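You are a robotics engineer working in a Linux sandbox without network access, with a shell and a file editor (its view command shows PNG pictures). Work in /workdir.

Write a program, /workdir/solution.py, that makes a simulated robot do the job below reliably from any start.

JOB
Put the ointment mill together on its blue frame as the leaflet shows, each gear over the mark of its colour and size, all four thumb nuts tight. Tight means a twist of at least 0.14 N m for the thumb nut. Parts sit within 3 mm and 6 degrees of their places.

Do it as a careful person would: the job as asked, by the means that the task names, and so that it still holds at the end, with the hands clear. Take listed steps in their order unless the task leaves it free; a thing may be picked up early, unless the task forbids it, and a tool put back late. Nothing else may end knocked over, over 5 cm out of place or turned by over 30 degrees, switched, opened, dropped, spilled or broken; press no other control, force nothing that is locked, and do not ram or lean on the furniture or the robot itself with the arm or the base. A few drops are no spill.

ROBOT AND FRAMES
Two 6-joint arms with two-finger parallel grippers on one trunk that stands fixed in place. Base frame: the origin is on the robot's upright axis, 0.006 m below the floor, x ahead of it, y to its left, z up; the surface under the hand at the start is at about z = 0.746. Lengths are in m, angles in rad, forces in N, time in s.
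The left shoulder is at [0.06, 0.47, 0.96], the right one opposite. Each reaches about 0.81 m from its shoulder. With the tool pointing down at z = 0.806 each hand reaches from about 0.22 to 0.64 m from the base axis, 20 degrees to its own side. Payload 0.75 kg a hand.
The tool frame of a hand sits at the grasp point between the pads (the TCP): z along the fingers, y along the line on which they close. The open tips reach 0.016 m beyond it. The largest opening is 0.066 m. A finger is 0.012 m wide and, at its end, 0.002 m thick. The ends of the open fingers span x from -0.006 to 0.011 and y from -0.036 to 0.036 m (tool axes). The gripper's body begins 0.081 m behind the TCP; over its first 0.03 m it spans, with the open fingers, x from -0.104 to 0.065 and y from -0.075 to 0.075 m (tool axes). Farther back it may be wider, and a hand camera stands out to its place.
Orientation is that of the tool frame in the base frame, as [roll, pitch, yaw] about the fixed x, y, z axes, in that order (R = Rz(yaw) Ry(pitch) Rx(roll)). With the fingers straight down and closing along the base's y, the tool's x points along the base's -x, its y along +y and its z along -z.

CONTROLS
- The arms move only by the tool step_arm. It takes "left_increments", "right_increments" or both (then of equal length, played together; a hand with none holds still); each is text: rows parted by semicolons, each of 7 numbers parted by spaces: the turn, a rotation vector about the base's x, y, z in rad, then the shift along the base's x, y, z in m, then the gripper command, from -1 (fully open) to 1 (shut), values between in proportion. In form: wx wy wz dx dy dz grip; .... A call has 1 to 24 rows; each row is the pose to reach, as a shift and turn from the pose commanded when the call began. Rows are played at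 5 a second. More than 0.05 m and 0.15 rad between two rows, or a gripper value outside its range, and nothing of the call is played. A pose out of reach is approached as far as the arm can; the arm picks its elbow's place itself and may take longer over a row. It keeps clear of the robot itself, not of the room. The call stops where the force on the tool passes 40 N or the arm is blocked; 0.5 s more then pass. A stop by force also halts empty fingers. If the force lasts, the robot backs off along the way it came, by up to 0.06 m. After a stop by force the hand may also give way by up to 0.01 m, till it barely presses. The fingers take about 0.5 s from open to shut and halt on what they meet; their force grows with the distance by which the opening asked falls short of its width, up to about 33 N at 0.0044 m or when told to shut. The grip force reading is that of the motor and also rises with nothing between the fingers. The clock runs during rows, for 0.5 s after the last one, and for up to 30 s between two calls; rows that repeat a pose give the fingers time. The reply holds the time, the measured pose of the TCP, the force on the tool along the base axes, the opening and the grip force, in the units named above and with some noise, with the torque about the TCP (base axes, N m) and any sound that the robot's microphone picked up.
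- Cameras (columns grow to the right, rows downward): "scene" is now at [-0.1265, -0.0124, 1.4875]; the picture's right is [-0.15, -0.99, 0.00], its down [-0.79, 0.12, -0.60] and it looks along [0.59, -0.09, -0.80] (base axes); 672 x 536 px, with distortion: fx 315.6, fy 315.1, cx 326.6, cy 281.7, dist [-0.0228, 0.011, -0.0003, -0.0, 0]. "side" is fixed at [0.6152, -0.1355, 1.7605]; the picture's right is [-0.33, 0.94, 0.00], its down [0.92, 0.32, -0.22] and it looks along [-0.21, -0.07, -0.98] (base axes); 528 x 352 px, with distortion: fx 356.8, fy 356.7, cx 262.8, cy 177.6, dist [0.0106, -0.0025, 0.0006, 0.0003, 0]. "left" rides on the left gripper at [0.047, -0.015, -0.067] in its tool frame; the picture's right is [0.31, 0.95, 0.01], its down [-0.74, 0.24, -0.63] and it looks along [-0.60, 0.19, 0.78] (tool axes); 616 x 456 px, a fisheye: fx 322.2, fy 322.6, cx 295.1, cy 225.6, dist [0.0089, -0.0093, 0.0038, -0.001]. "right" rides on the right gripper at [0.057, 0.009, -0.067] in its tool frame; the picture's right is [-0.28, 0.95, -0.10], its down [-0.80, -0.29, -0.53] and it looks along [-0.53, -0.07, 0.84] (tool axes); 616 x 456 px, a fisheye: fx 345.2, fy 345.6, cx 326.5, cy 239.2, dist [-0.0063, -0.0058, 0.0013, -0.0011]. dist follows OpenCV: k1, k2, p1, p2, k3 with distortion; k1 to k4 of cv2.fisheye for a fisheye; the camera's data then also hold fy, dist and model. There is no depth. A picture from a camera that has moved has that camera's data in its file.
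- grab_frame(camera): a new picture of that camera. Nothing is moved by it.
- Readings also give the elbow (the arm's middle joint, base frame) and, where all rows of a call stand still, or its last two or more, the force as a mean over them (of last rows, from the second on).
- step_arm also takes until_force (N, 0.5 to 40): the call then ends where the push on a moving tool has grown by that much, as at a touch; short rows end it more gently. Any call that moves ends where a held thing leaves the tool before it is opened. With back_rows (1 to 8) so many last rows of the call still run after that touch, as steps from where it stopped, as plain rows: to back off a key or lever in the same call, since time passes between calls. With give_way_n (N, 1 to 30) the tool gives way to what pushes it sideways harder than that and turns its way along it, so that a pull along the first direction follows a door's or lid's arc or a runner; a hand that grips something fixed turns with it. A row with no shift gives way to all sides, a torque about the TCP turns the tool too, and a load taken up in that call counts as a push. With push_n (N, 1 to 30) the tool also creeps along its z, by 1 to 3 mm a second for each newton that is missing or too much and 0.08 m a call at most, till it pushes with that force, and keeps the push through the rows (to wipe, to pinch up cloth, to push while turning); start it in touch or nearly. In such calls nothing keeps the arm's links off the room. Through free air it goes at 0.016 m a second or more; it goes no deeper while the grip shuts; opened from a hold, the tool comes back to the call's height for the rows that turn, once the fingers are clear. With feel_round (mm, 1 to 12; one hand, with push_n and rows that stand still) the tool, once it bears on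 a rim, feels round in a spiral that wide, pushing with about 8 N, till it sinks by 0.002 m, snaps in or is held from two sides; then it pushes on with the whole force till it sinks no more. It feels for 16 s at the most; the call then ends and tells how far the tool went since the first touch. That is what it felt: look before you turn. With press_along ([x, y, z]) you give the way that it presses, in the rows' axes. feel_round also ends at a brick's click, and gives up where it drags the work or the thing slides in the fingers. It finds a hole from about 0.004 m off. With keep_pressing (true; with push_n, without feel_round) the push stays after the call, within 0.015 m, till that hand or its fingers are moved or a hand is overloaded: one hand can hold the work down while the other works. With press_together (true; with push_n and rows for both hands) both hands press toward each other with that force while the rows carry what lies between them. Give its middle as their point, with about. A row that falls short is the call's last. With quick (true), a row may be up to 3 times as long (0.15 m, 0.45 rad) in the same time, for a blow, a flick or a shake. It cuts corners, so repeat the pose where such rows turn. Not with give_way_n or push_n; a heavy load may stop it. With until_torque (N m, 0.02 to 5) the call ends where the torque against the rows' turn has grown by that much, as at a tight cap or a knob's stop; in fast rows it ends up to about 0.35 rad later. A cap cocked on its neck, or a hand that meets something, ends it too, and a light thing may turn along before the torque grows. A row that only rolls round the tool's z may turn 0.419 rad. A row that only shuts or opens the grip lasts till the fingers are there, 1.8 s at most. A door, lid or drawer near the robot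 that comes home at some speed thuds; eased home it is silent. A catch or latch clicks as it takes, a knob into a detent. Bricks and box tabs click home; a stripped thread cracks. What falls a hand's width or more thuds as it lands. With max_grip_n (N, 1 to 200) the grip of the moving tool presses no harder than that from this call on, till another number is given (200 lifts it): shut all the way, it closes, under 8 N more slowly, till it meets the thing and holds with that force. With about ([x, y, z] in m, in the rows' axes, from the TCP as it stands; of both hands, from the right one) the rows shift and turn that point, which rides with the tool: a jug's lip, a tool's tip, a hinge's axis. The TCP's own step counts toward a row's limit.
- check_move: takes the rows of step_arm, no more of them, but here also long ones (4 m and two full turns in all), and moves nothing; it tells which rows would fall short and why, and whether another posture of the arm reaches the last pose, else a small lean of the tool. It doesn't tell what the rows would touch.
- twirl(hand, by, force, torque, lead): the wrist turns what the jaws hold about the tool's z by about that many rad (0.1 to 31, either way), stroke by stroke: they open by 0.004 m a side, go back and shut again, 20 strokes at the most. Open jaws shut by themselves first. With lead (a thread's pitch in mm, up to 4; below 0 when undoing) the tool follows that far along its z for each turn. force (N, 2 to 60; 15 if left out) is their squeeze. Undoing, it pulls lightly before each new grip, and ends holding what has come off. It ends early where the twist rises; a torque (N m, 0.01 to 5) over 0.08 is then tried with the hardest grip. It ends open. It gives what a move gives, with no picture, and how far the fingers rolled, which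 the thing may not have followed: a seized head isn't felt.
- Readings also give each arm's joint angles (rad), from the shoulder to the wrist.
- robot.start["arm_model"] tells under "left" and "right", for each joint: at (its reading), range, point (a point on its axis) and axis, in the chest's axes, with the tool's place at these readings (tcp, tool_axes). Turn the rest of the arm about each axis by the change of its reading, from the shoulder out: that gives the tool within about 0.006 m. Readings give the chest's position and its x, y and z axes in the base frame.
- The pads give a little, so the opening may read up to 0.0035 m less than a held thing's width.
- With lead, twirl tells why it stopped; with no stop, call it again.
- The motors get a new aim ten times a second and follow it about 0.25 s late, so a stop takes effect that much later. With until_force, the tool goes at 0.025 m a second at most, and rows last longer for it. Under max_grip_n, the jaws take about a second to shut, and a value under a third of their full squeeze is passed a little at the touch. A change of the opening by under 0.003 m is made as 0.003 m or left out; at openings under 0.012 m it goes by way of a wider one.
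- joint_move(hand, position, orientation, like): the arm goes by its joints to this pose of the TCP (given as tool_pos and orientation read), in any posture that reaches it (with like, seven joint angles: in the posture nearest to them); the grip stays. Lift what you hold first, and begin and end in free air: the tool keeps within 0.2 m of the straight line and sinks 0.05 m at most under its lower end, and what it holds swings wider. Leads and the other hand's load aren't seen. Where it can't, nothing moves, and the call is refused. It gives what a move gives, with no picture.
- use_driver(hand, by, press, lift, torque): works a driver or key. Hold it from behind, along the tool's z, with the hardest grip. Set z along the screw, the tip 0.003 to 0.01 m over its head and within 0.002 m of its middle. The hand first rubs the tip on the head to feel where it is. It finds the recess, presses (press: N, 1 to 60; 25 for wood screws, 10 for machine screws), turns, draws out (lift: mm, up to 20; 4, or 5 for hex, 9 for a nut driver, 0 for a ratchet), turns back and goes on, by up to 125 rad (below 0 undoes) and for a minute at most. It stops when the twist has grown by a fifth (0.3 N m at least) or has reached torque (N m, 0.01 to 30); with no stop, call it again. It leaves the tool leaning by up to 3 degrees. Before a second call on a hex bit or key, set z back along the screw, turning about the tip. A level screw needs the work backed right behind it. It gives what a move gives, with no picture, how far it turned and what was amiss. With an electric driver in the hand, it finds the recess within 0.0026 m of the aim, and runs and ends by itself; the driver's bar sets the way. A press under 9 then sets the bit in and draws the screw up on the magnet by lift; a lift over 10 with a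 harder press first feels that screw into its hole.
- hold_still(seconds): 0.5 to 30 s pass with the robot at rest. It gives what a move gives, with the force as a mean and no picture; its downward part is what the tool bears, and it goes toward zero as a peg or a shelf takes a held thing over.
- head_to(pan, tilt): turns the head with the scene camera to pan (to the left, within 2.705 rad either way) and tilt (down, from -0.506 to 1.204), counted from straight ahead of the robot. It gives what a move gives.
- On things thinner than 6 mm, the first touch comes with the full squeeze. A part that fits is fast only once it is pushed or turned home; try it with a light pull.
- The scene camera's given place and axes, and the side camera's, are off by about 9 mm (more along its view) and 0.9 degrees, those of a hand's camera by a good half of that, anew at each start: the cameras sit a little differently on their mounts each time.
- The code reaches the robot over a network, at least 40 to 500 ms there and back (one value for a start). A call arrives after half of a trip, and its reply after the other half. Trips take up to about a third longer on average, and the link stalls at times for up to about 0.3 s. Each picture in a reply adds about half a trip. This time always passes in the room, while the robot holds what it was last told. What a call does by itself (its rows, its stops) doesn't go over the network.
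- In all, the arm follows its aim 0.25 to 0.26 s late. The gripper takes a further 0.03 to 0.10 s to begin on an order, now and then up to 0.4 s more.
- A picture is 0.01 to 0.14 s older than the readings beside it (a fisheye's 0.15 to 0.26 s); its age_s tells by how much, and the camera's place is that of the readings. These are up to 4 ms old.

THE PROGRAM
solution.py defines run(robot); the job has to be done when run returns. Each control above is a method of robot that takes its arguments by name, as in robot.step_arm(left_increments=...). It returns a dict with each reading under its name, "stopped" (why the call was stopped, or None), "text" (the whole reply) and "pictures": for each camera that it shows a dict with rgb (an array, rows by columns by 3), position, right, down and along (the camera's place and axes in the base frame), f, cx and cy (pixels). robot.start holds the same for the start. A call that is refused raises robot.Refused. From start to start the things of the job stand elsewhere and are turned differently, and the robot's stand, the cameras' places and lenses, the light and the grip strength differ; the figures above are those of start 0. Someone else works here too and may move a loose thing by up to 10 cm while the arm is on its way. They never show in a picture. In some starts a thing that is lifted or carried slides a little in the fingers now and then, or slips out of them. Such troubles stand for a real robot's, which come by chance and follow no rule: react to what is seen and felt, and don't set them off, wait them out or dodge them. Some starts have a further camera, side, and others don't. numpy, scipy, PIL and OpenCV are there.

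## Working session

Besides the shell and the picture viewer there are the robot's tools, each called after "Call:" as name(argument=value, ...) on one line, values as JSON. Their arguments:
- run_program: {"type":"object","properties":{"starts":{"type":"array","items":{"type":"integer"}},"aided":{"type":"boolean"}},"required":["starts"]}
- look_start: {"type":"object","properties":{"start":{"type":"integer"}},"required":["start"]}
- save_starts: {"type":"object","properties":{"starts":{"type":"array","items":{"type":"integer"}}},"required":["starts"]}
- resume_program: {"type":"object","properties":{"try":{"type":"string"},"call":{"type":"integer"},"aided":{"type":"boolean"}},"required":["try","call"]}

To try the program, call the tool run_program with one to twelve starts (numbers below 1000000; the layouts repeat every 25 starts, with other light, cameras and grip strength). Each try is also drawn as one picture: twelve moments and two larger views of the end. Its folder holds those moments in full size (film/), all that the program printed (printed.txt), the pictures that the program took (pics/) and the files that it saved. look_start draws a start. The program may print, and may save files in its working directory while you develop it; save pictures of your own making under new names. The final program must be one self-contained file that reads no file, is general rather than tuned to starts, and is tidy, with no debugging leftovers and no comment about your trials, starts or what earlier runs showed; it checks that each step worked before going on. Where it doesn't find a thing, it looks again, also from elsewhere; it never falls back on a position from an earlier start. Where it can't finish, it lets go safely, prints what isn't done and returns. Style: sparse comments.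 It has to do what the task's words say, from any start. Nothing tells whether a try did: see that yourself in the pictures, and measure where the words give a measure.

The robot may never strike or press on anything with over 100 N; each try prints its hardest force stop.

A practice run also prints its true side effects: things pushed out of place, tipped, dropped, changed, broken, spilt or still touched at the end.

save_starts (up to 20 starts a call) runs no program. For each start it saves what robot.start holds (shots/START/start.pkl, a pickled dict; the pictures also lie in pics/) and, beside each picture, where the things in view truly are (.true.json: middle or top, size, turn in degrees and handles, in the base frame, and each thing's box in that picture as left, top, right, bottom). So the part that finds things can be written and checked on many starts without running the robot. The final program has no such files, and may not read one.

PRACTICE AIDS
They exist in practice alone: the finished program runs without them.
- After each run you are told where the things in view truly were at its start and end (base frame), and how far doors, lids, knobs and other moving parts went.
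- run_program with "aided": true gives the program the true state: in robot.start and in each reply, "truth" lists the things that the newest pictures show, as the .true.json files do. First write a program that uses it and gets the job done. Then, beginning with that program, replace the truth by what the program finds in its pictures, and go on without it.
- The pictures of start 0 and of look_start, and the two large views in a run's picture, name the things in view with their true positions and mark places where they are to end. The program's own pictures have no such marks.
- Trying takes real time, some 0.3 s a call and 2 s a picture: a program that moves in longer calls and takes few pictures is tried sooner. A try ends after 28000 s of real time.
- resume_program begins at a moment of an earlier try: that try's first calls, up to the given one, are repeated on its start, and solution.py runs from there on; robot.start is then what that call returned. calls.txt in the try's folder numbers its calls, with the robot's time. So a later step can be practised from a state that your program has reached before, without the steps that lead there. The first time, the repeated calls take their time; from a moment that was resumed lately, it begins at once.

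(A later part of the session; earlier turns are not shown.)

View /workdir/tmp/m.png

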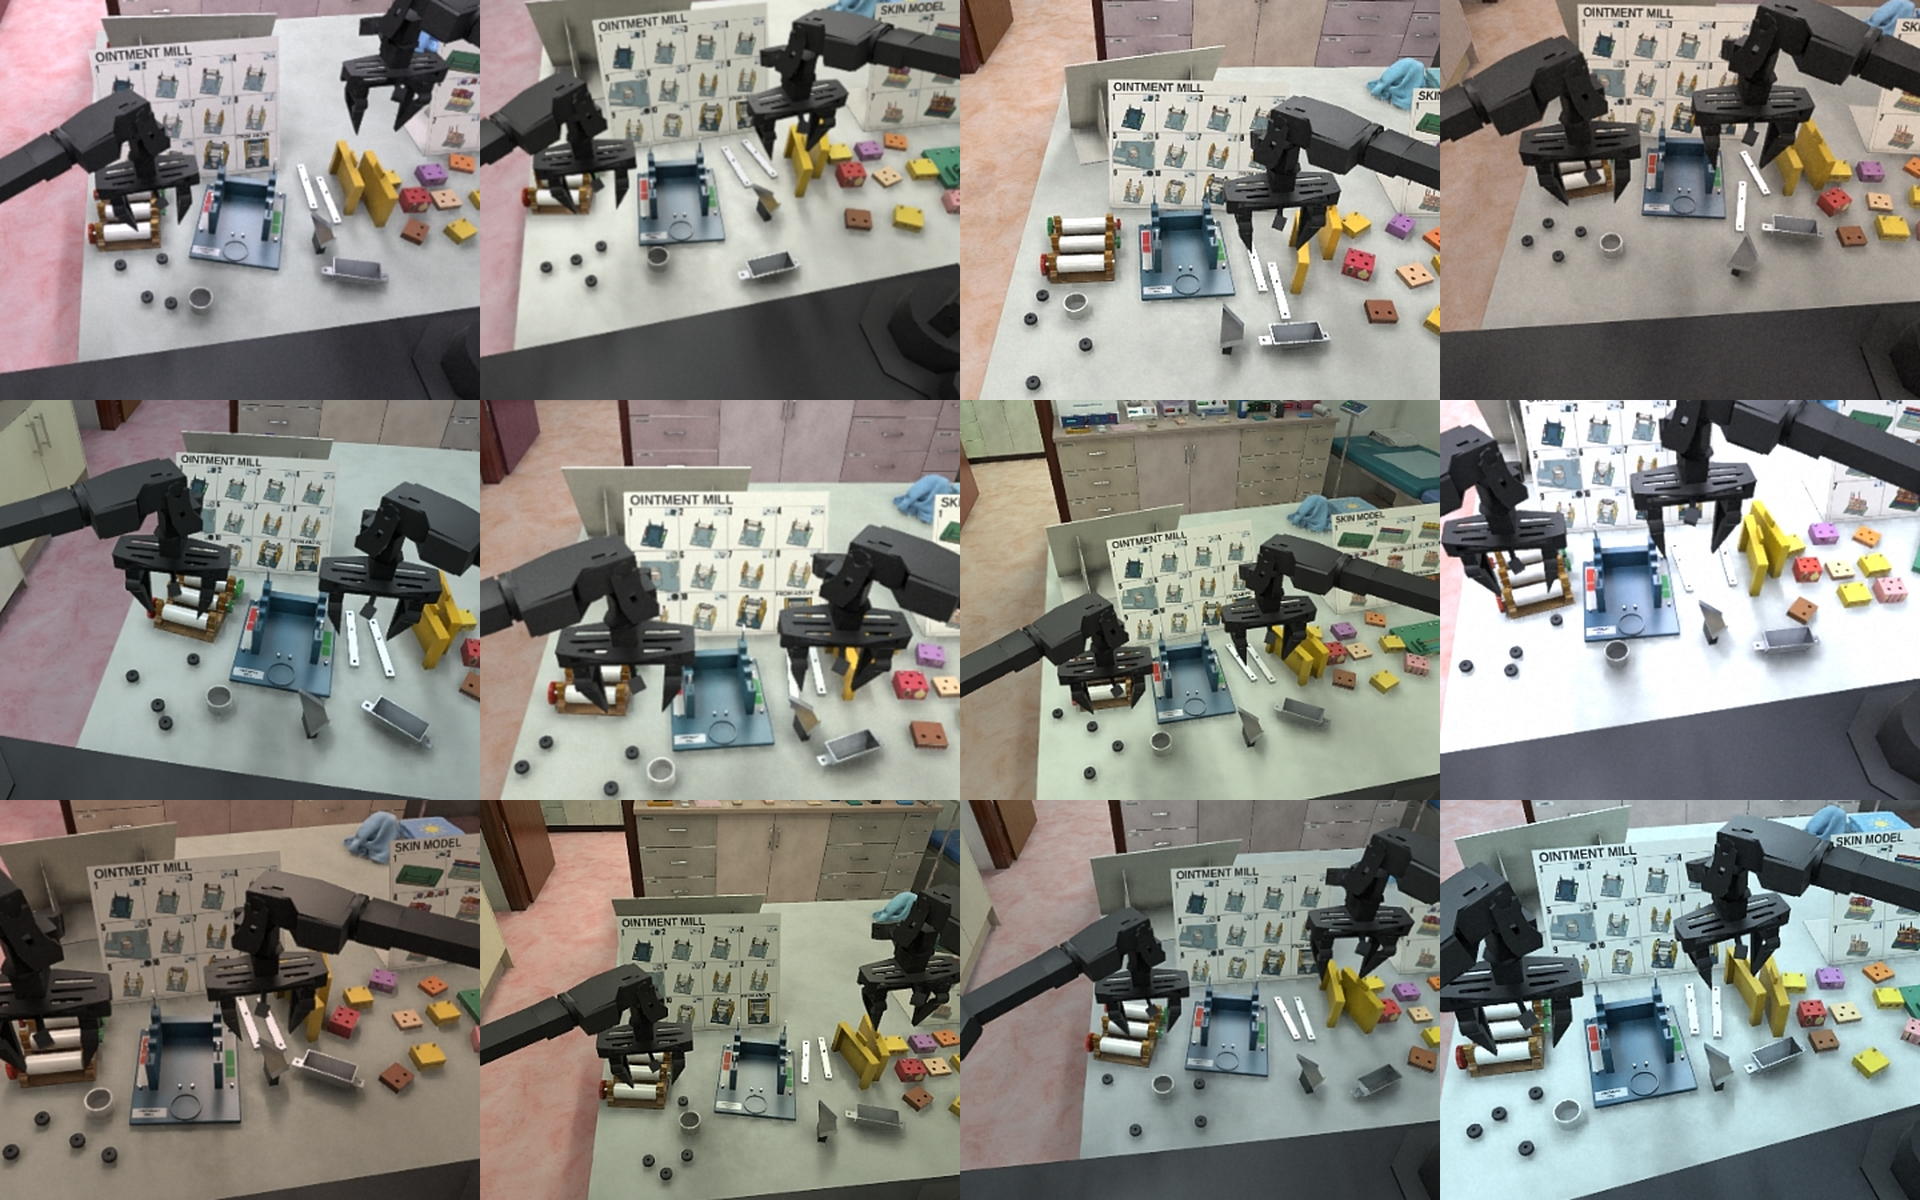

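```bash
cd /workdir; python3 -c "
import json,pickle,numpy as np
np.set_printoptions(precision=3,suppress=True)
for i in range(25):
    t=json.load(open(f'shots/{i}/pics/000_scene.true.json'))
    s=pickle.load(open(f'shots/{i}/start.pkl','rb'))
    m=s['arm_model']
    P=np.array(m['left']['point']);Q=np.array(m['right']['point'])
    f=[o for o in t['things'] if o['name']=='mill frame'][0]
    c=np.array(f['centre'][:2]); cp=np.array(s['chest position'])
    print(i,s['chest position'],P[1],Q[1],np.linalg.norm(P[3]-P[1]).round(3),np.linalg.norm(P[5]-P[3]).round(3),np.linalg.norm(np.array(m['left']['tcp'])-P[5]).round(3), 'frame dist L,R',np.linalg.norm(c-P[1][:2]-cp[:2]).round(3),np.linalg.norm(c-Q[1][:2]-cp[:2]).round(3), s['pictures']['scene']['position'], [ (k,p['rgb'].shape[:2],p['f']) for k,p in s['pictures'].items()])
"
```

```text
0 [0.0, -0.0, 0.9601] [0.06 0.47 0.  ] [ 0.06 -0.47  0.  ] 0.306 0.3 0.2 frame dist L,R 0.774 0.533 [-0.127 -0.012  1.488] [('scene', (536, 672), 315.6), ('right', (456, 616), 345.2), ('left', (456, 616), 322.2), ('side', (352, 528), 356.8)]
1 [0.0002, 0.0, 0.96] [0.06 0.47 0.  ] [ 0.06 -0.47  0.  ] 0.306 0.3 0.2 frame dist L,R 0.76 0.549 [-0.128 -0.016  1.487] [('scene', (536, 672), 315.1), ('right', (456, 616), 330.8), ('left', (456, 616), 325.2), ('side', (352, 528), 405.6)]
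2 [0.0, 0.0, 0.9598] [0.06 0.47 0.  ] [ 0.06 -0.47  0.  ] 0.306 0.3 0.2 frame dist L,R 0.769 0.679 [-0.118 -0.004  1.498] [('scene', (536, 672), 363.7), ('right', (456, 616), 333.0), ('left', (456, 616), 335.3), ('side', (352, 528), 458.0)]
3 [0.0, 0.0001, 0.96] [0.06 0.47 0.  ] [ 0.06 -0.47  0.  ] 0.306 0.3 0.2 frame dist L,R 0.806 0.613 [-0.126 -0.005  1.487] [('scene', (536, 672), 311.2), ('right', (456, 616), 311.2), ('left', (456, 616), 325.5), ('side', (352, 528), 369.5)]
4 [-0.0002, -0.0, 0.9602] [0.06 0.47 0.  ] [ 0.06 -0.47  0.  ] 0.306 0.3 0.2 frame dist L,R 0.673 0.649 [-0.12   0.013  1.496] [('scene', (536, 672), 344.5), ('right', (456, 616), 326.6), ('left', (456, 616), 345.3), ('side', (352, 528), 464.5)]
5 [-0.0001, -0.0001, 0.9599] [0.06 0.47 0.  ] [ 0.06 -0.47  0.  ] 0.306 0.3 0.2 frame dist L,R 0.68 0.632 [-0.114 -0.     1.504] [('scene', (536, 672), 366.2), ('right', (456, 616), 353.9), ('left', (456, 616), 321.0), ('side', (352, 528), 355.9)]
6 [-0.0001, -0.0, 0.96] [0.06 0.47 0.  ] [ 0.06 -0.47  0.  ] 0.306 0.3 0.2 frame dist L,R 0.777 0.608 [-0.114 -0.015  1.508] [('scene', (536, 672), 298.3), ('right', (456, 616), 357.8), ('left', (456, 616), 334.7), ('side', (352, 528), 314.7)]
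7 [0.0002, -0.0001, 0.96] [0.06 0.47 0.  ] [ 0.06 -0.47  0.  ] 0.306 0.3 0.2 frame dist L,R 0.709 0.607 [-0.13  -0.012  1.483] [('scene', (536, 672), 324.9), ('right', (456, 616), 347.5), ('left', (456, 616), 337.4), ('side', (352, 528), 323.9)]
8 [0.0001, -0.0001, 0.9599] [0.06 0.47 0.  ] [ 0.06 -0.47  0.  ] 0.306 0.3 0.2 frame dist L,R 0.656 0.61 [-0.12  -0.015  1.497] [('scene', (536, 672), 360.8), ('right', (456, 616), 328.0), ('left', (456, 616), 335.6), ('side', (352, 528), 390.9)]
9 [0.0001, -0.0001, 0.9601] [0.06 0.47 0.  ] [ 0.06 -0.47  0.  ] 0.306 0.3 0.2 frame dist L,R 0.808 0.524 [-0.117 -0.012  1.5  ] [('scene', (536, 672), 295.7), ('right', (456, 616), 337.6), ('left', (456, 616), 342.5), ('side', (352, 528), 436.8)]
10 [-0.0001, -0.0001, 0.96] [0.06 0.47 0.  ] [ 0.06 -0.47  0.  ] 0.306 0.3 0.2 frame dist L,R 0.761 0.536 [-0.121 -0.008  1.494] [('scene', (536, 672), 290.8), ('right', (456, 616), 346.7), ('left', (456, 616), 355.3), ('side', (352, 528), 367.9)]
11 [0.0, -0.0, 0.96] [0.06 0.47 0.  ] [ 0.06 -0.47  0.  ] 0.306 0.3 0.2 frame dist L,R 0.725 0.568 [-0.125 -0.026  1.494] [('scene', (536, 672), 356.0), ('right', (456, 616), 318.6), ('left', (456, 616), 324.3), ('side', (352, 528), 480.5)]
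12 [-0.0002, 0.0001, 0.9598] [0.06 0.47 0.  ] [ 0.06 -0.47  0.  ] 0.306 0.3 0.2 frame dist L,R 0.74 0.522 [-0.13  -0.022  1.486] [('scene', (536, 672), 332.3), ('right', (456, 616), 321.4), ('left', (456, 616), 324.5), ('side', (352, 528), 348.5)]
13 [-0.0, -0.0, 0.96] [0.06 0.47 0.  ] [ 0.06 -0.47  0.  ] 0.306 0.3 0.2 frame dist L,R 0.699 0.608 [-0.131 -0.027  1.487] [('scene', (536, 672), 309.2), ('right', (456, 616), 348.8), ('left', (456, 616), 340.2), ('side', (352, 528), 399.5)]
14 [-0.0, -0.0, 0.9599] [0.06 0.47 0.  ] [ 0.06 -0.47  0.  ] 0.306 0.3 0.2 frame dist L,R 0.679 0.632 [-0.126  0.004  1.487] [('scene', (536, 672), 349.0), ('right', (456, 616), 319.9), ('left', (456, 616), 323.1), ('side', (352, 528), 396.8)]
15 [0.0, 0.0, 0.96] [0.06 0.47 0.  ] [ 0.06 -0.47  0.  ] 0.306 0.3 0.2 frame dist L,R 0.755 0.589 [-0.123 -0.015  1.493] [('scene', (536, 672), 329.5), ('right', (456, 616), 335.8), ('left', (456, 616), 346.9), ('side', (352, 528), 340.3)]
16 [-0.0, 0.0001, 0.9599] [0.06 0.47 0.  ] [ 0.06 -0.47  0.  ] 0.306 0.3 0.2 frame dist L,R 0.731 0.57 [-0.119 -0.027  1.503] [('scene', (536, 672), 326.9), ('right', (456, 616), 326.3), ('left', (456, 616), 341.1), ('side', (352, 528), 397.5)]
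17 [0.0001, 0.0001, 0.96] [0.06 0.47 0.  ] [ 0.06 -0.47  0.  ] 0.306 0.3 0.2 frame dist L,R 0.718 0.585 [-0.127 -0.005  1.486] [('scene', (536, 672), 326.4), ('right', (456, 616), 342.6), ('left', (456, 616), 355.2), ('side', (352, 528), 469.2)]
18 [0.0, 0.0, 0.96] [0.06 0.47 0.  ] [ 0.06 -0.47  0.  ] 0.306 0.3 0.2 frame dist L,R 0.693 0.605 [-0.121 -0.005  1.494] [('scene', (536, 672), 294.7), ('right', (456, 616), 330.8), ('left', (456, 616), 330.1), ('side', (352, 528), 335.9)]
19 [0.0001, -0.0001, 0.9599] [0.06 0.47 0.  ] [ 0.06 -0.47  0.  ] 0.306 0.3 0.2 frame dist L,R 0.723 0.561 [-0.125 -0.013  1.49 ] [('scene', (536, 672), 311.8), ('right', (456, 616), 317.8), ('left', (456, 616), 325.1), ('side', (352, 528), 473.9)]
20 [-0.0002, 0.0001, 0.96] [0.06 0.47 0.  ] [ 0.06 -0.47  0.  ] 0.306 0.3 0.2 frame dist L,R 0.707 0.617 [-0.121  0.003  1.494] [('scene', (536, 672), 311.7), ('right', (456, 616), 315.2), ('left', (456, 616), 355.5), ('side', (352, 528), 393.6)]
21 [0.0, -0.0, 0.9599] [0.06 0.47 0.  ] [ 0.06 -0.47  0.  ] 0.306 0.3 0.2 frame dist L,R 0.662 0.61 [-0.124 -0.006  1.489] [('scene', (536, 672), 286.8), ('right', (456, 616), 346.8), ('left', (456, 616), 352.1), ('side', (352, 528), 374.1)]
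22 [0.0, 0.0001, 0.9601] [0.06 0.47 0.  ] [ 0.06 -0.47  0.  ] 0.306 0.3 0.2 frame dist L,R 0.687 0.567 [-0.123 -0.023  1.495] [('scene', (536, 672), 284.2), ('right', (456, 616), 336.5), ('left', (456, 616), 345.7), ('side', (352, 528), 386.0)]
23 [0.0, 0.0001, 0.9601] [0.06 0.47 0.  ] [ 0.06 -0.47  0.  ] 0.306 0.3 0.2 frame dist L,R 0.651 0.676 [-0.126  0.006  1.487] [('scene', (536, 672), 301.4), ('right', (456, 616), 338.8), ('left', (456, 616), 340.0), ('side', (352, 528), 386.5)]
24 [0.0001, -0.0, 0.96] [0.06 0.47 0.  ] [ 0.06 -0.47  0.  ] 0.306 0.3 0.2 frame dist L,R 0.729 0.593 [-0.122 -0.011  1.493] [('scene', (536, 672), 393.8), ('right', (456, 616), 345.5), ('left', (456, 616), 315.9), ('side', (352, 528), 473.9)]
```

Call:
look_start(start=2)

```text
time_s: 0.0
left_tool_pos: [0.4115, 0.7717, 0.9745]
left_orientation: [-3.133, -0.012, -3.138]
left_wrist_force: [0.1, -0.6, 0.4]
left_ft_torque: [0.02, -0.01, -0.03]
left_opening: 0.066
left_finger_force: 0.1
left_joint angles: [-0.709, 0.391, 0.0, 1.316, -0.002, 1.452, -0.705]
left_elbow: [0.189, 0.58, 1.2149]
right_tool_pos: [0.3768, -0.178, 1.0079]
right_orientation: [-3.13, -0.012, -3.138]
right_wrist_force: [0.0, 0.9, 0.1]
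right_ft_torque: [0.0, 0.06, 0.04]
right_opening: 0.066
right_finger_force: 0.1
right_joint angles: [0.745, 0.264, 0.0, 1.396, 0.0, 1.499, 0.74]
right_elbow: [0.16, -0.3781, 1.234]
chest position: [0.0, 0.0, 0.9598]
chest axes: [[1.0, -0.0002, 0.0], [0.0002, 1.0, 0.0], [0.0, 0.0, 1.0]]
head pan, tilt: [-0.042, 0.806]
pictures: runs/003_start2/pics/000_scene.png, runs/003_start2/pics/000_right.png, runs/003_start2/pics/000_left.png, runs/003_start2/pics/000_side.png
```

```bash
mkdir -p /workdir/dev; cd /workdir; cat > dev/base0.py <<'EOF'
import numpy as np, cv2, pickle, time
from scipy.spatial.transform import Rotation as Rot
np.set_printoptions(precision=4,suppress=True,linewidth=200)
def unit(v):
    v=np.asarray(v,float); return v/np.linalg.norm(v)
def rv(v): return Rot.from_rotvec(v).as_matrix()
def logr(R): return Rot.from_matrix(R).as_rotvec()
def Rz(a): return rv([0,0,a])
DOWN=np.diag([-1.,1,-1])
def toolR(yaw,tilt=0,side=0):
    return Rz(yaw)@rv([side,0,0])@rv([0,-tilt,0])@DOWN
class B:
    def __init__(s,robot):
        s.r=robot; s.last=robot.start; s.grip={'left':-1,'right':-1}; s.n=0
        s.mount={}
        for h in ('left','right'):
            if h in robot.start['pictures']:
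                p,R=s.pose(h); c=robot.start['pictures'][h]
                s.mount[h]=(R.T@(c['position']-p),R.T@np.array([c['right'],c['down'],c['along']]).T)
    def pose(s,h):
        return np.array(s.last[h+'_tool_pos']),Rot.from_euler('xyz',s.last[h+'_orientation']).as_matrix()
    def rows(s,h,rows,**k):
        t=';'.join(' '.join('%.5f'%x for x in r) for r in rows)
        s.last=s.r.step_arm(**{h+'_increments':t},**k); return s.last
    def rel(s,h,d,w=(0,0,0),v=0.04,hold=0,**k):
        d=np.array(d,float);w=np.array(w,float)
        n=max(1,int(np.ceil(max(np.linalg.norm(d)/v,np.linalg.norm(w)/0.13))))
        m=int(np.ceil(n/20)); n=int(np.ceil(n/m))
        for j in range(m):
            rows=[[*(w/m*(i+1)/n),*(d/m*(i+1)/n),s.grip[h]] for i in range(n)]
            r=s.rows(h,rows+[rows[-1]]*hold,**k)
            if r['stopped']: print('stopped',r['stopped']); break
        return r
    def go(s,h,p,R,it=1,**k):
        for i in range(it):
            p0,R0=s.pose(h)
            r=s.rel(h,np.array(p)-p0,logr(R@R0.T),**k)
            p0,R0=s.pose(h)
            print('go',h,np.array(p),'err mm',(p0-p)*1000,'deg',np.degrees(logr(R0@R.T)),'F',r[h+'_wrist_force'],list(r['pictures']) if 'pictures' in r else None)
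        return r
    def setgrip(s,h,g,**k):
        s.grip[h]=g; return s.rows(h,[[0,0,0,0,0,0,g]]*3,**k)
    def shot(s,c,name=None):
        r=s.r.grab_frame(camera=c); p=dict(r['pictures'][c]); p['reply']={k:v for k,v in r.items() if k!='pictures'}; p['cam']=c
        pickle.dump(p,open('shot%02d.pkl'%s.n,'wb')); s.n+=1; return p
    def look(s,h,target,dist,yaw,tilt,side=0):
        R=toolR(yaw,tilt,side); mp,mR=s.mount[h]
        cam=np.array(target)-dist*(R@mR[:,2]); s.go(h,cam-R@mp,R,hold=1); return s.shot(h)
EOF
cat > dev/e1.py <<'EOF'
def run(robot):
    b=B(robot)
    print([a for a in dir(robot) if not a.startswith('_')])
    r=b.go('left',[0.3,0.35,1.05],toolR(0)); print(r['text'])
    b.go('right',[0.25,-0.55,1.1],toolR(0))
    r=robot.head_to(pan=-0.15,tilt=0.85); print(r['text'])
    p=b.shot('scene'); print(p['reply']['text']); b.shot('side')
    b.go('right',[0.45,-0.3,1.05],toolR(0))
    F=[0.499,-0.168,0.80]
    b.look('right',F,0.27,0,-0.3)
    b.look('right',F,0.27,0,0.1)
    b.look('right',F,0.27,0.7,0.1)
    b.look('right',F,0.27,1.4,0.1)
    b.look('right',F,0.27,-0.7,0.1)
    b.go('right',[0.55,-0.25,1.05],toolR(0))
    for y in (-0.23,-0.12):
        for x,z,t in ((0.66,0.93,0.5),(0.72,0.97,0.9)):
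            b.go('right',[x,y,z],toolR(0.2,t),hold=1); b.shot('right')
    b.go('right',[0.45,-0.3,1.05],toolR(0))
EOF
cat dev/base0.py dev/e1.py > solution.py
```

```text
(no output)
```

Call:
run_program(starts=[0], aided=true)

```text
start 0: the program ran to its end; ended at 31 s after 26 calls; force stops 0; side effects: none; picture: runs/004_start0/film.png
truly, at the start (base frame, m): mill frame middle [0.499, -0.168, 0.81], turned -109.0 degrees; drive roller middle [0.61, 0.077, 0.784], turned -94.0 degrees; feed roller middle [0.492, 0.092, 0.783], turned -94.0 degrees; outlet roller middle [0.55, 0.073, 0.786], turned -94.0 degrees; clamp bar middle [0.595, -0.354, 0.756], turned -94.0 degrees; gear guard middle [0.57, -0.433, 0.803], turned -94.0 degrees; clamp bar middle [0.544, -0.392, 0.756], turned -91.0 degrees; gear guard middle [0.525, -0.488, 0.803], turned 89.0 degrees; hopper middle [0.319, -0.372, 0.766], turned -107.0 degrees; outlet chute middle [0.413, -0.332, 0.78], turned -3.0 degrees; catch pot middle [0.305, -0.049, 0.761], turned -65.0 degrees; thumb nut middle [0.312, 0.009, 0.753], turned -159.0 degrees; thumb nut middle [0.425, 0.017, 0.753], turned 169.0 degrees; thumb nut middle [0.334, 0.055, 0.753], turned -168.0 degrees; thumb nut middle [0.421, 0.107, 0.753], turned -163.0 degrees; roller cradle middle [0.55, 0.08, 0.759], turned -94.0 degrees
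truly, at the end (base frame, m): mill frame middle [0.499, -0.168, 0.81], turned -109.0 degrees; drive roller middle [0.61, 0.077, 0.784], turned -94.0 degrees; feed roller middle [0.492, 0.092, 0.783], turned -94.0 degrees; outlet roller middle [0.55, 0.073, 0.786], turned -94.0 degrees; clamp bar middle [0.595, -0.354, 0.756], turned -94.0 degrees; gear guard middle [0.57, -0.433, 0.803], turned -94.0 degrees; clamp bar middle [0.544, -0.392, 0.756], turned -91.0 degrees; gear guard middle [0.525, -0.488, 0.803], turned 89.0 degrees; hopper middle [0.319, -0.372, 0.766], turned -107.0 degrees; outlet chute middle [0.413, -0.332, 0.78], turned -3.0 degrees; catch pot middle [0.305, -0.049, 0.761], turned -65.0 degrees; thumb nut middle [0.312, 0.009, 0.753], turned -159.0 degrees; thumb nut middle [0.425, 0.017, 0.753], turned 169.0 degrees; thumb nut middle [0.334, 0.055, 0.753], turned -168.0 degrees; thumb nut middle [0.421, 0.107, 0.753], turned -163.0 degrees; epidermis block middle [0.416, -0.554, 0.755], turned -43.0 degrees
t angles: [0.291, 0.065, 0.0, 1.484, 0.0, 1.607, 0.288]
right_elbow: [0.135, -0.447, 1.2559]
left joints allow a turn about the tool's z of: [3.491, -2.443]
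chest position: [0.0, -0.0, 0.9601]
chest axes: [[1.0, 0.0, 0.0], [0.0, 1.0, 0.0], [0.0, 0.0, 1.0]]
head pan, tilt: [-0.154, 0.93]
go right [ 0.25 -0.55  1.1 ] err mm [ 1.3 -0.4  4.6] deg [ 0.3197 -0.4016 -0.2047] F [4.6, -2.5, 3.4] []
time_s: 5.5
left_tool_pos: [0.3, 0.3485, 1.0579]
left_orientation: [-3.129, 0.0, -3.138]
left_wrist_force: [7.2, -3.2, 1.7]
left_ft_torque: [-0.05, -0.29, 0.03]
left_opening: 0.0659
left_finger_force: 0.2
left_joint angles: [0.459, -0.3, 0.0, 1.894, 0.012, 1.545, 0.461]
left_elbow: [0.0311, 0.4839, 1.2639]
right_tool_pos: [0.2508, -0.5501, 1.1044]
right_orientation: [3.135, 0.005, 3.14]
right_wrist_force: [6.5, -2.4, 4.0]
right_ft_torque: [-0.17, -0.18, -0.07]
right_opening: 0.0659
right_finger_force: 0.1
right_joint angles: [-0.407, -0.492, 0.0, 1.89, 0.009, 1.742, -0.403]
right_elbow: [-0.0219, -0.4351, 1.253]
chest position: [0.0, -0.0, 0.9601]
chest axes: [[1.0, 0.0, 0.0], [0.0, 1.0, 0.0], [0.0, 0.0, 1.0]]
head pan, tilt: [-0.15, 0.852]
taken
go right [ 0.45 -0.3   1.05] err mm [-3.6 -1.4 -6.1] deg [-0.2063  0.2288  0.2063] F [-9.9, -4.3, -3.6] []
go right [ 0.4647 -0.1583  0.9786] err mm [2.5854 0.6167 1.3479] deg [-0.5798  0.001  -0.0265] F [-16.1, -11.4, -3.7] []
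go right [ 0.3979 -0.1583  0.9511] err mm [-2.2896  1.6167 -7.006 ] deg [-0.6109  1.0275  0.6663] F [10.8, 10.1, -0.6] []
go right [ 0.4154 -0.2257  0.9511] err mm [1.7716 1.0309 1.094 ] deg [ 0.9545  0.8668 -0.6969] F [9.9, 6.6, -1.4] []
go right [ 0.4723 -0.266   0.9511] err mm [-2.6722 -2.7067  6.294 ] deg [1.477  0.4726 0.0573] F [-9.6, -4.4, -2.1] []
go right [ 0.4279 -0.0955  0.9511] err mm [ 0.9953  0.9567 -1.706 ] deg [-1.7283  0.9159  0.512 ] F [-11.4, -12.5, -3.4] []
go right [ 0.55 -0.25  1.05] err mm [ -7.   11.4 -11.8] deg [ 0.2305  0.7955 -3.5304] F [-8.3, -5.1, -2.6] []
go right [ 0.66 -0.23  0.93] err mm [-2.3 -0.6  2.5] deg [ 0.3791 -0.4482  0.5899] F [1.9, 0.8, 4.2] []
go right [ 0.72 -0.23  0.97] err mm [-1.5  0.5 -2.2] deg [-0.4546  0.6658  0.3378] F [-7.9, -2.6, 2.4] []
go right [ 0.66 -0.12  0.93] err mm [ 12.  -24.3   3.1] deg [ 0.5653 -4.8555  0.0087] F [-9.2, -4.6, 0.4] []
go right [ 0.72 -0.12  0.97] err mm [-37.1 -20.5 -28. ] deg [-2.8196 13.8684  0.2857] F [-0.8, -0.9, 1.2] []
go right [ 0.45 -0.3   1.05] err mm [5.  2.4 1.7] deg [-0.722  -0.2275 -0.2646] F [13.0, 5.9, 2.6] []
```

```bash
cd /workdir; ls -R runs/004_start0 | head -80; head -30 runs/004_start0/printed.txt; cat runs/004_start0/calls.txt | cut -c1-200 | head; cat > dev/mont.py <<'EOF'
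import sys,pickle,glob,cv2,numpy as np
def load(f):
    if f.endswith('.pkl'): return pickle.load(open(f,'rb'))['rgb'][:,:,::-1].copy()
    return cv2.imread(f)
def mont(ims,out,cols=2,scale=1.0,rot=False,labels=None):
    L=[]
    for i,im in enumerate(ims):
        lab=labels[i] if labels else (im.split('/')[-1] if isinstance(im,str) else str(i))
        if isinstance(im,str): im=load(im)
        if rot: im=im[::-1,::-1]
        im=cv2.resize(im,None,fx=scale,fy=scale,interpolation=cv2.INTER_CUBIC if scale>=1 else cv2.INTER_AREA)
        cv2.putText(im,lab,(3,14),0,0.5,(0,255,255),1); L.append(im)
    h=max(i.shape[0] for i in L);w=max(i.shape[1] for i in L);rows=-(-len(L)//cols)
    W=np.zeros((rows*h,cols*w,3),np.uint8)
    for i,im in enumerate(L): W[(i//cols)*h:(i//cols)*h+im.shape[0],(i%cols)*w:(i%cols)*w+im.shape[1]]=im
    cv2.imwrite(out,W)
if __name__=='__main__':
    a=sys.argv; mont(a[4:],'/workdir/tmp/m.png',int(a[1]),float(a[2]),a[3]=='r')
EOF
python3 dev/mont.py 2 1.5 r runs/004_start0/shot0[2345].pkl
```

```text
runs/004_start0:
calls.txt
film
film.png
pics
printed.txt
shot00.pkl
shot01.pkl
shot02.pkl
shot03.pkl
shot04.pkl
shot05.pkl
shot06.pkl
shot07.pkl
shot08.pkl
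shot09.pkl
shot10.pkl
solution.py

runs/004_start0/film:
00_0s.png
01_6s.png
02_6s.png
03_6s.png
04_6s.png
05_12s.png
06_12s.png
07_20s.png
08_20s.png
09_26s.png
10_26s.png
11_31s.png

runs/004_start0/pics:
000_left.json
000_left.png
000_right.json
000_right.png
000_scene.json
000_scene.png
000_side.json
000_side.png
005_scene.json
005_scene.png
006_side.json
006_side.png
009_right.json
009_right.png
012_right.json
012_right.png
014_right.json
014_right.png
016_right.json
016_right.png
019_right.json
019_right.png
022_right.json
022_right.png
025_right.json
025_right.png
027_right.json
027_right.png
029_right.json
029_right.png
['Refused', 'start']
go left [0.3  0.35 1.05] err mm [ 0.5 -1.6  8. ] deg [-0.7213 -0.1159  0.2051] F [6.2, -3.1, 2.9] []
time_s: 2.4
left_tool_pos: [0.3005, 0.3484, 1.058]
left_orientation: [-3.129, 0.002, -3.138]
left_wrist_force: [6.2, -3.1, 2.9]
left_ft_torque: [-0.02, -0.32, 0.02]
left_opening: 0.0659
left_finger_force: 0.0
left_joint angles: [0.459, -0.3, 0.0, 1.892, 0.01, 1.543, 0.463]
left_elbow: [0.0321, 0.484, 1.2641]
right_tool_pos: [0.42, -0.3622, 1.0626]
right_orientation: [-3.138, -0.014, -3.14]
right_wrist_force: [4.2, 1.4, 2.5]
right_ft_torque: [-0.1, 0.18, -0.05]
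right_opening: 0.0659
right_finger_force: 0.1
right_joint angles: [0.291, 0.065, 0.0, 1.484, 0.0, 1.607, 0.288]
right_elbow: [0.135, -0.447, 1.2559]
left joints allow a turn about the tool's z of: [3.491, -2.443]
chest position: [0.0, -0.0, 0.9601]
chest axes: [[1.0, 0.0, 0.0], [0.0, 1.0, 0.0], [0.0, 0.0, 1.0]]
head pan, tilt: [-0.154, 0.93]
go right [ 0.25 -0.55  1.1 ] err mm [ 1.3 -0.4  4.6] deg [ 0.3197 -0.4016 -0.2047] F [4.6, -2.5, 3.4] []
time_s: 5.5
left_tool_pos: [0.3, 0.3485, 1.0579]
left_orientation: [-3.129, 0.0, -3.138]
left_wrist_force: [7.2, -3.2, 1.7]
left_ft_torque: [-0.05, -0.29, 0.03]
left_opening: 0.0659
1 2.4 s step_arm
2 4.4 s step_arm
3 5.5 s head_to
4 5.6 s grab_frame
5 5.8 s grab_frame
6 8.2 s step_arm
7 9.8 s step_arm
8 9.9 s grab_frame
9 11.5 s step_arm
10 11.6 s grab_frame
```

View /workdir/tmp/m.png

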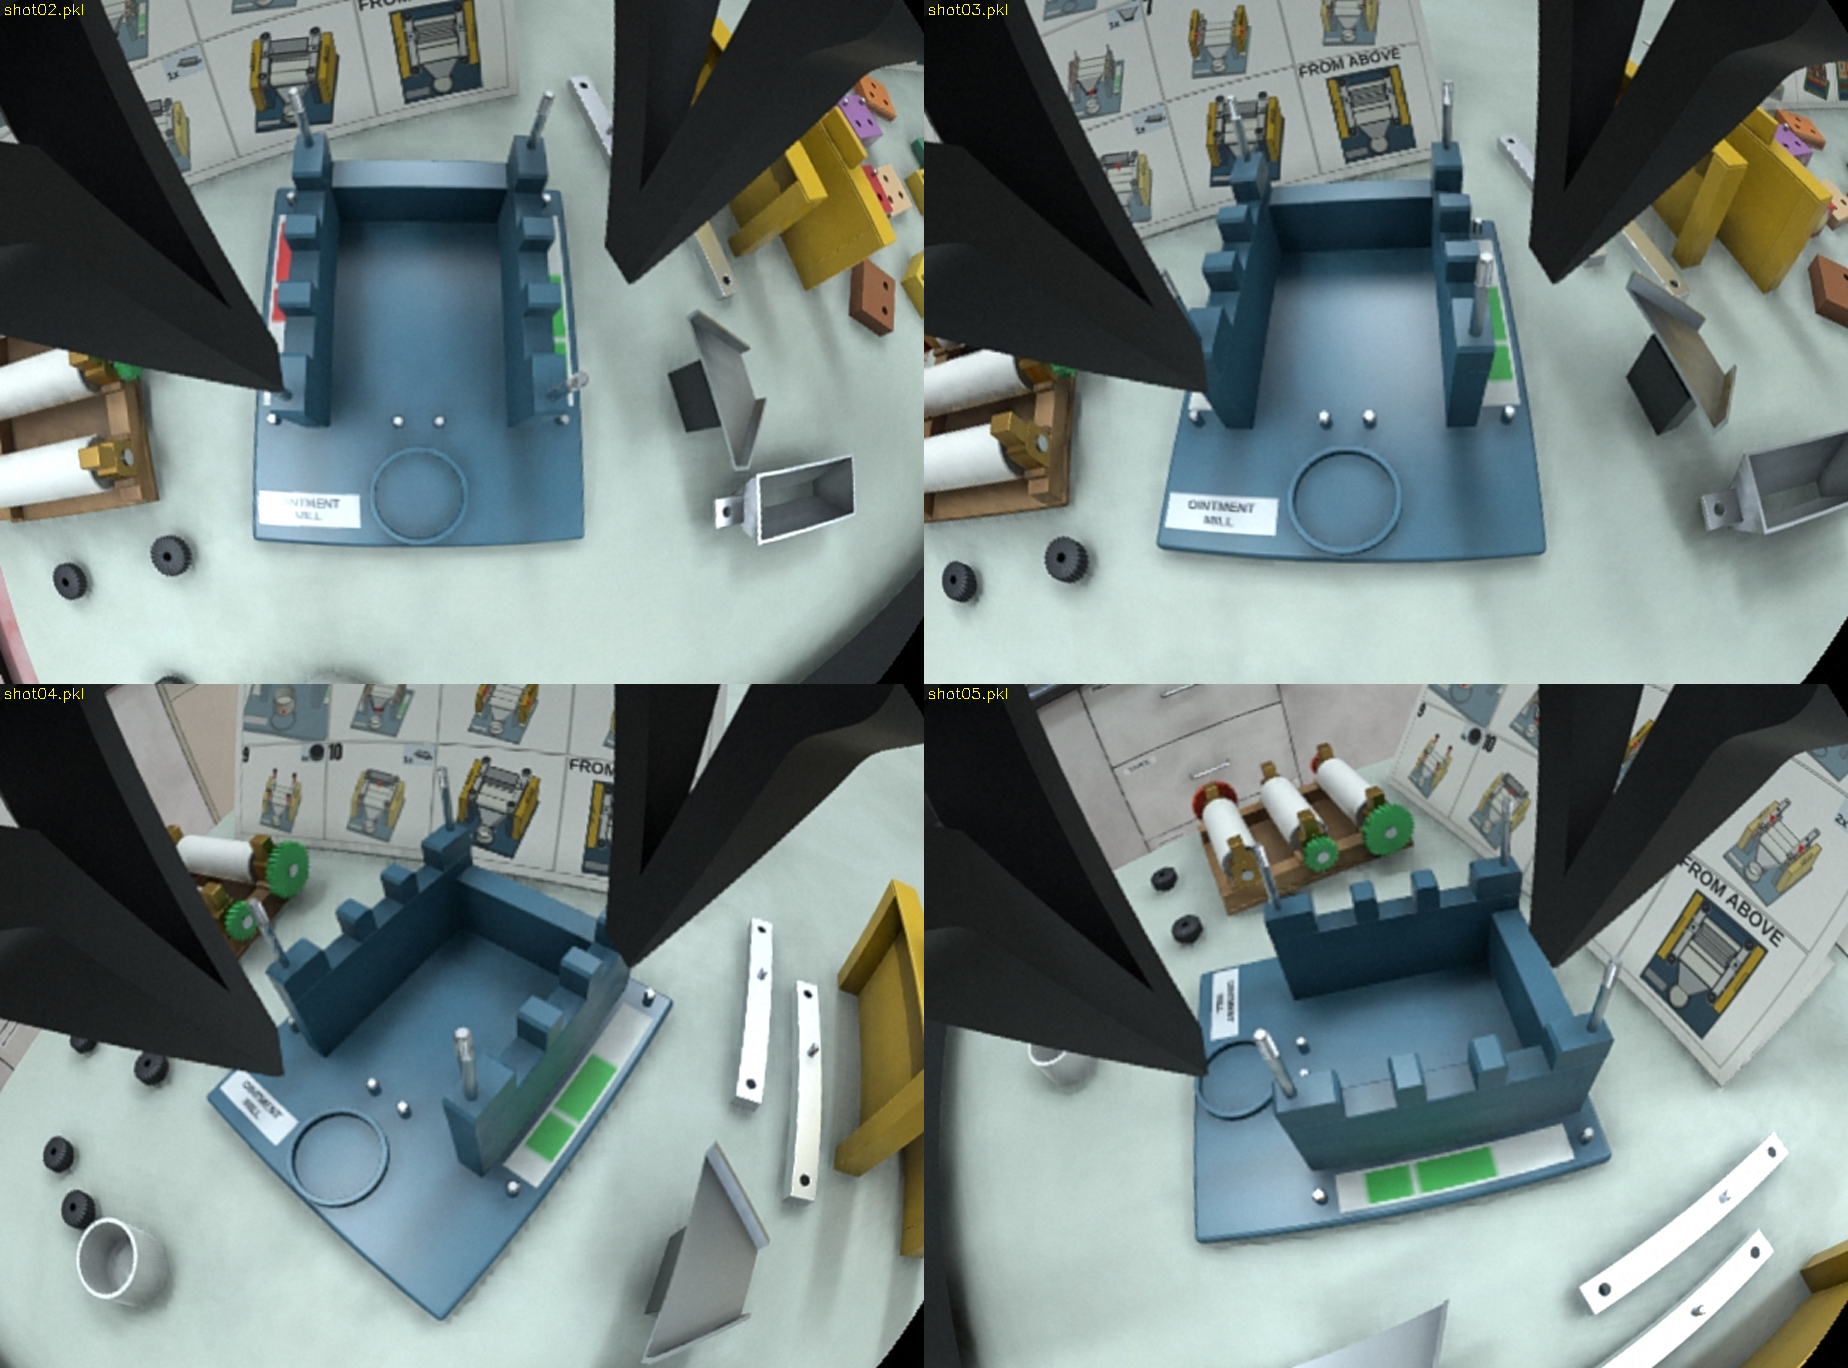

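```bash
cd /workdir; python3 dev/mont.py 2 1.5 r runs/004_start0/shot0[789].pkl runs/004_start0/shot10.pkl
```

```text
(no output)
```

View /workdir/tmp/m.png

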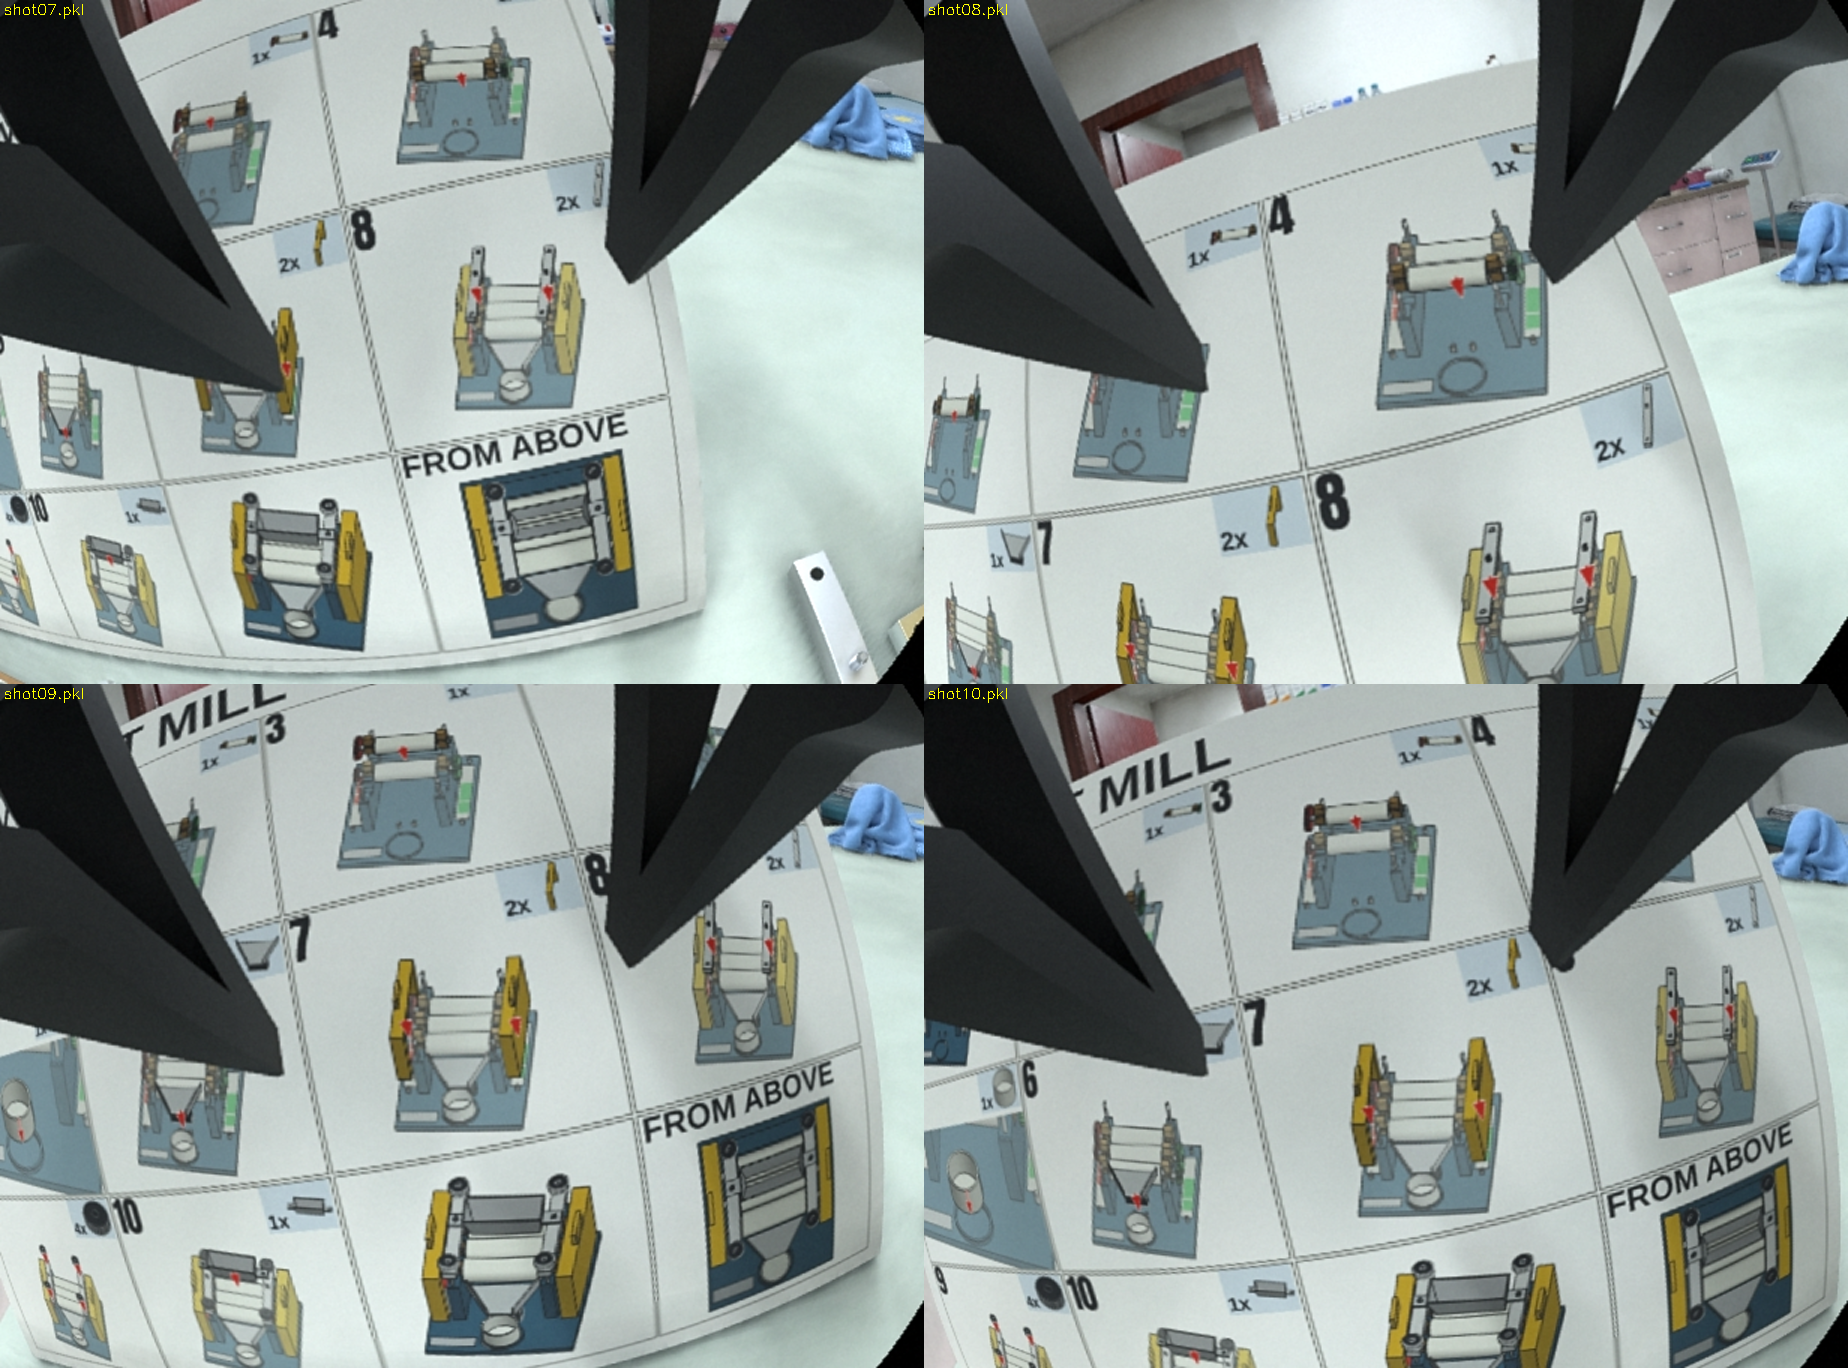

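```bash
cd /workdir; cat > dev/e2.py <<'EOF'
def run(robot):
    b=B(robot)
    C=[0.55,0.08,0.78]
    for yaw,t,d in ((-0.07,0.0,0.22),(-0.07,0.5,0.2),(-0.8,0.3,0.2),(-1.64,0.5,0.22),(-1.64,0.0,0.22),(0.8,0.3,0.2)):
        b.look('left',C,d,yaw,t)
    b.go('left',[0.40,0.1,0.9],toolR(0))
    N=[0.421,0.107,0.753]
    for yaw,t,d in ((0,-0.4,0.12),(0,0.3,0.13)):
        b.look('left',N,d,yaw,t)
    b.go('left',[0.33,0.0,0.86],toolR(0))
    P=[0.305,-0.049,0.761]
    for yaw,t,d in ((-0.8,-0.2,0.15),(-0.8,0.3,0.16)):
        b.look('left',P,d,yaw,t)
    b.go('left',[0.40,0.0,0.97],toolR(-1))
    F=[0.499,-0.168,0.80]
    for yaw,t,d in ((-1.0,0.3,0.28),(-1.9,0.3,0.28)):
        b.look('left',F,d,yaw,t)
    b.go('left',[0.3,0.35,1.05],toolR(0))
    H=[0.319,-0.372,0.766]
    for yaw,t,d in ((-0.3,-0.5,0.2),(-0.3,0.3,0.18),(1.2,0.3,0.2)):
        b.look('right',H,d,yaw,t)
    b.go('right',[0.38,-0.38,0.92],toolR(1))
    H=[0.413,-0.332,0.78]
    for yaw,t,d in ((1.5,0.3,0.18),(1.5,-0.5,0.18),(0,0.3,0.18),(-0.8,0.35,0.2),(-1.5,0.3,0.22)):
        b.look('right',H,d,yaw,t)
    b.go('right',[0.45,-0.33,0.95],toolR(0))
    H=[0.57,-0.37,0.756]
    for yaw,t,d in ((0,-0.4,0.23),(0,0.2,0.25)):
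        b.look('right',H,d,yaw,t)
    H=[0.55,-0.46,0.81]
    for yaw,t,d in ((0,0.3,0.24),(0,-0.4,0.2),(-0.8,0.3,0.24),(-1.57,0.3,0.24),(0,0,0.24),(0.8,0.4,0.24),(1.57,0.5,0.24)):
        b.look('right',H,d,yaw,t)
    b.go('right',[0.45,-0.3,1.0],toolR(0))
    a=np.radians(-19); ex=np.array([np.cos(a),np.sin(a),0]); ey=np.array([-np.sin(a),np.cos(a),0])
    c=np.array([0.499,-0.168,0])
    b.setgrip('right',1); b.shot('right')
    b.go('right',c+[0,0,0.95],toolR(a+1.57),it=2); b.shot('right')
    b.go('right',c+[0,0,0.81],toolR(a+1.57),it=2); p=b.shot('right')
    for i in range(4):
        r=b.rel('right',-ey*0.018,v=0.005,hold=2); p=b.shot('right')
        print(r['right_tool_pos'],r['right_wrist_force'],[ (o['centre'],o['yaw']) for o in p['reply']['truth'] if o['name']=='mill frame'])
    b.rel('right',ey*0.03)
    b.rel('right',[0,0,0.15])
EOF
cat dev/base0.py dev/e2.py > solution.py; python3 -c "
import pickle
p=pickle.load(open('runs/004_start0/shot02.pkl','rb')); print(p['reply'].keys()); print(p['reply']['truth'][:2])"
```

```text
dict_keys(['stopped', 'text', 'taken', 'truth'])
[{'name': 'mill frame', 'centre': [0.499, -0.168, 0.81], 'size': [0.195, 0.228, 0.128], 'yaw': -109.0, 'tilt': 0, 'foot_top_z': [0.746, 0.874]}, {'name': 'drive roller', 'centre': [0.61, 0.077, 0.784], 'size': [0.168, 0.042, 0.05], 'yaw': -94.0, 'tilt': 0, 'foot_top_z': [0.759, 0.809]}]
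```

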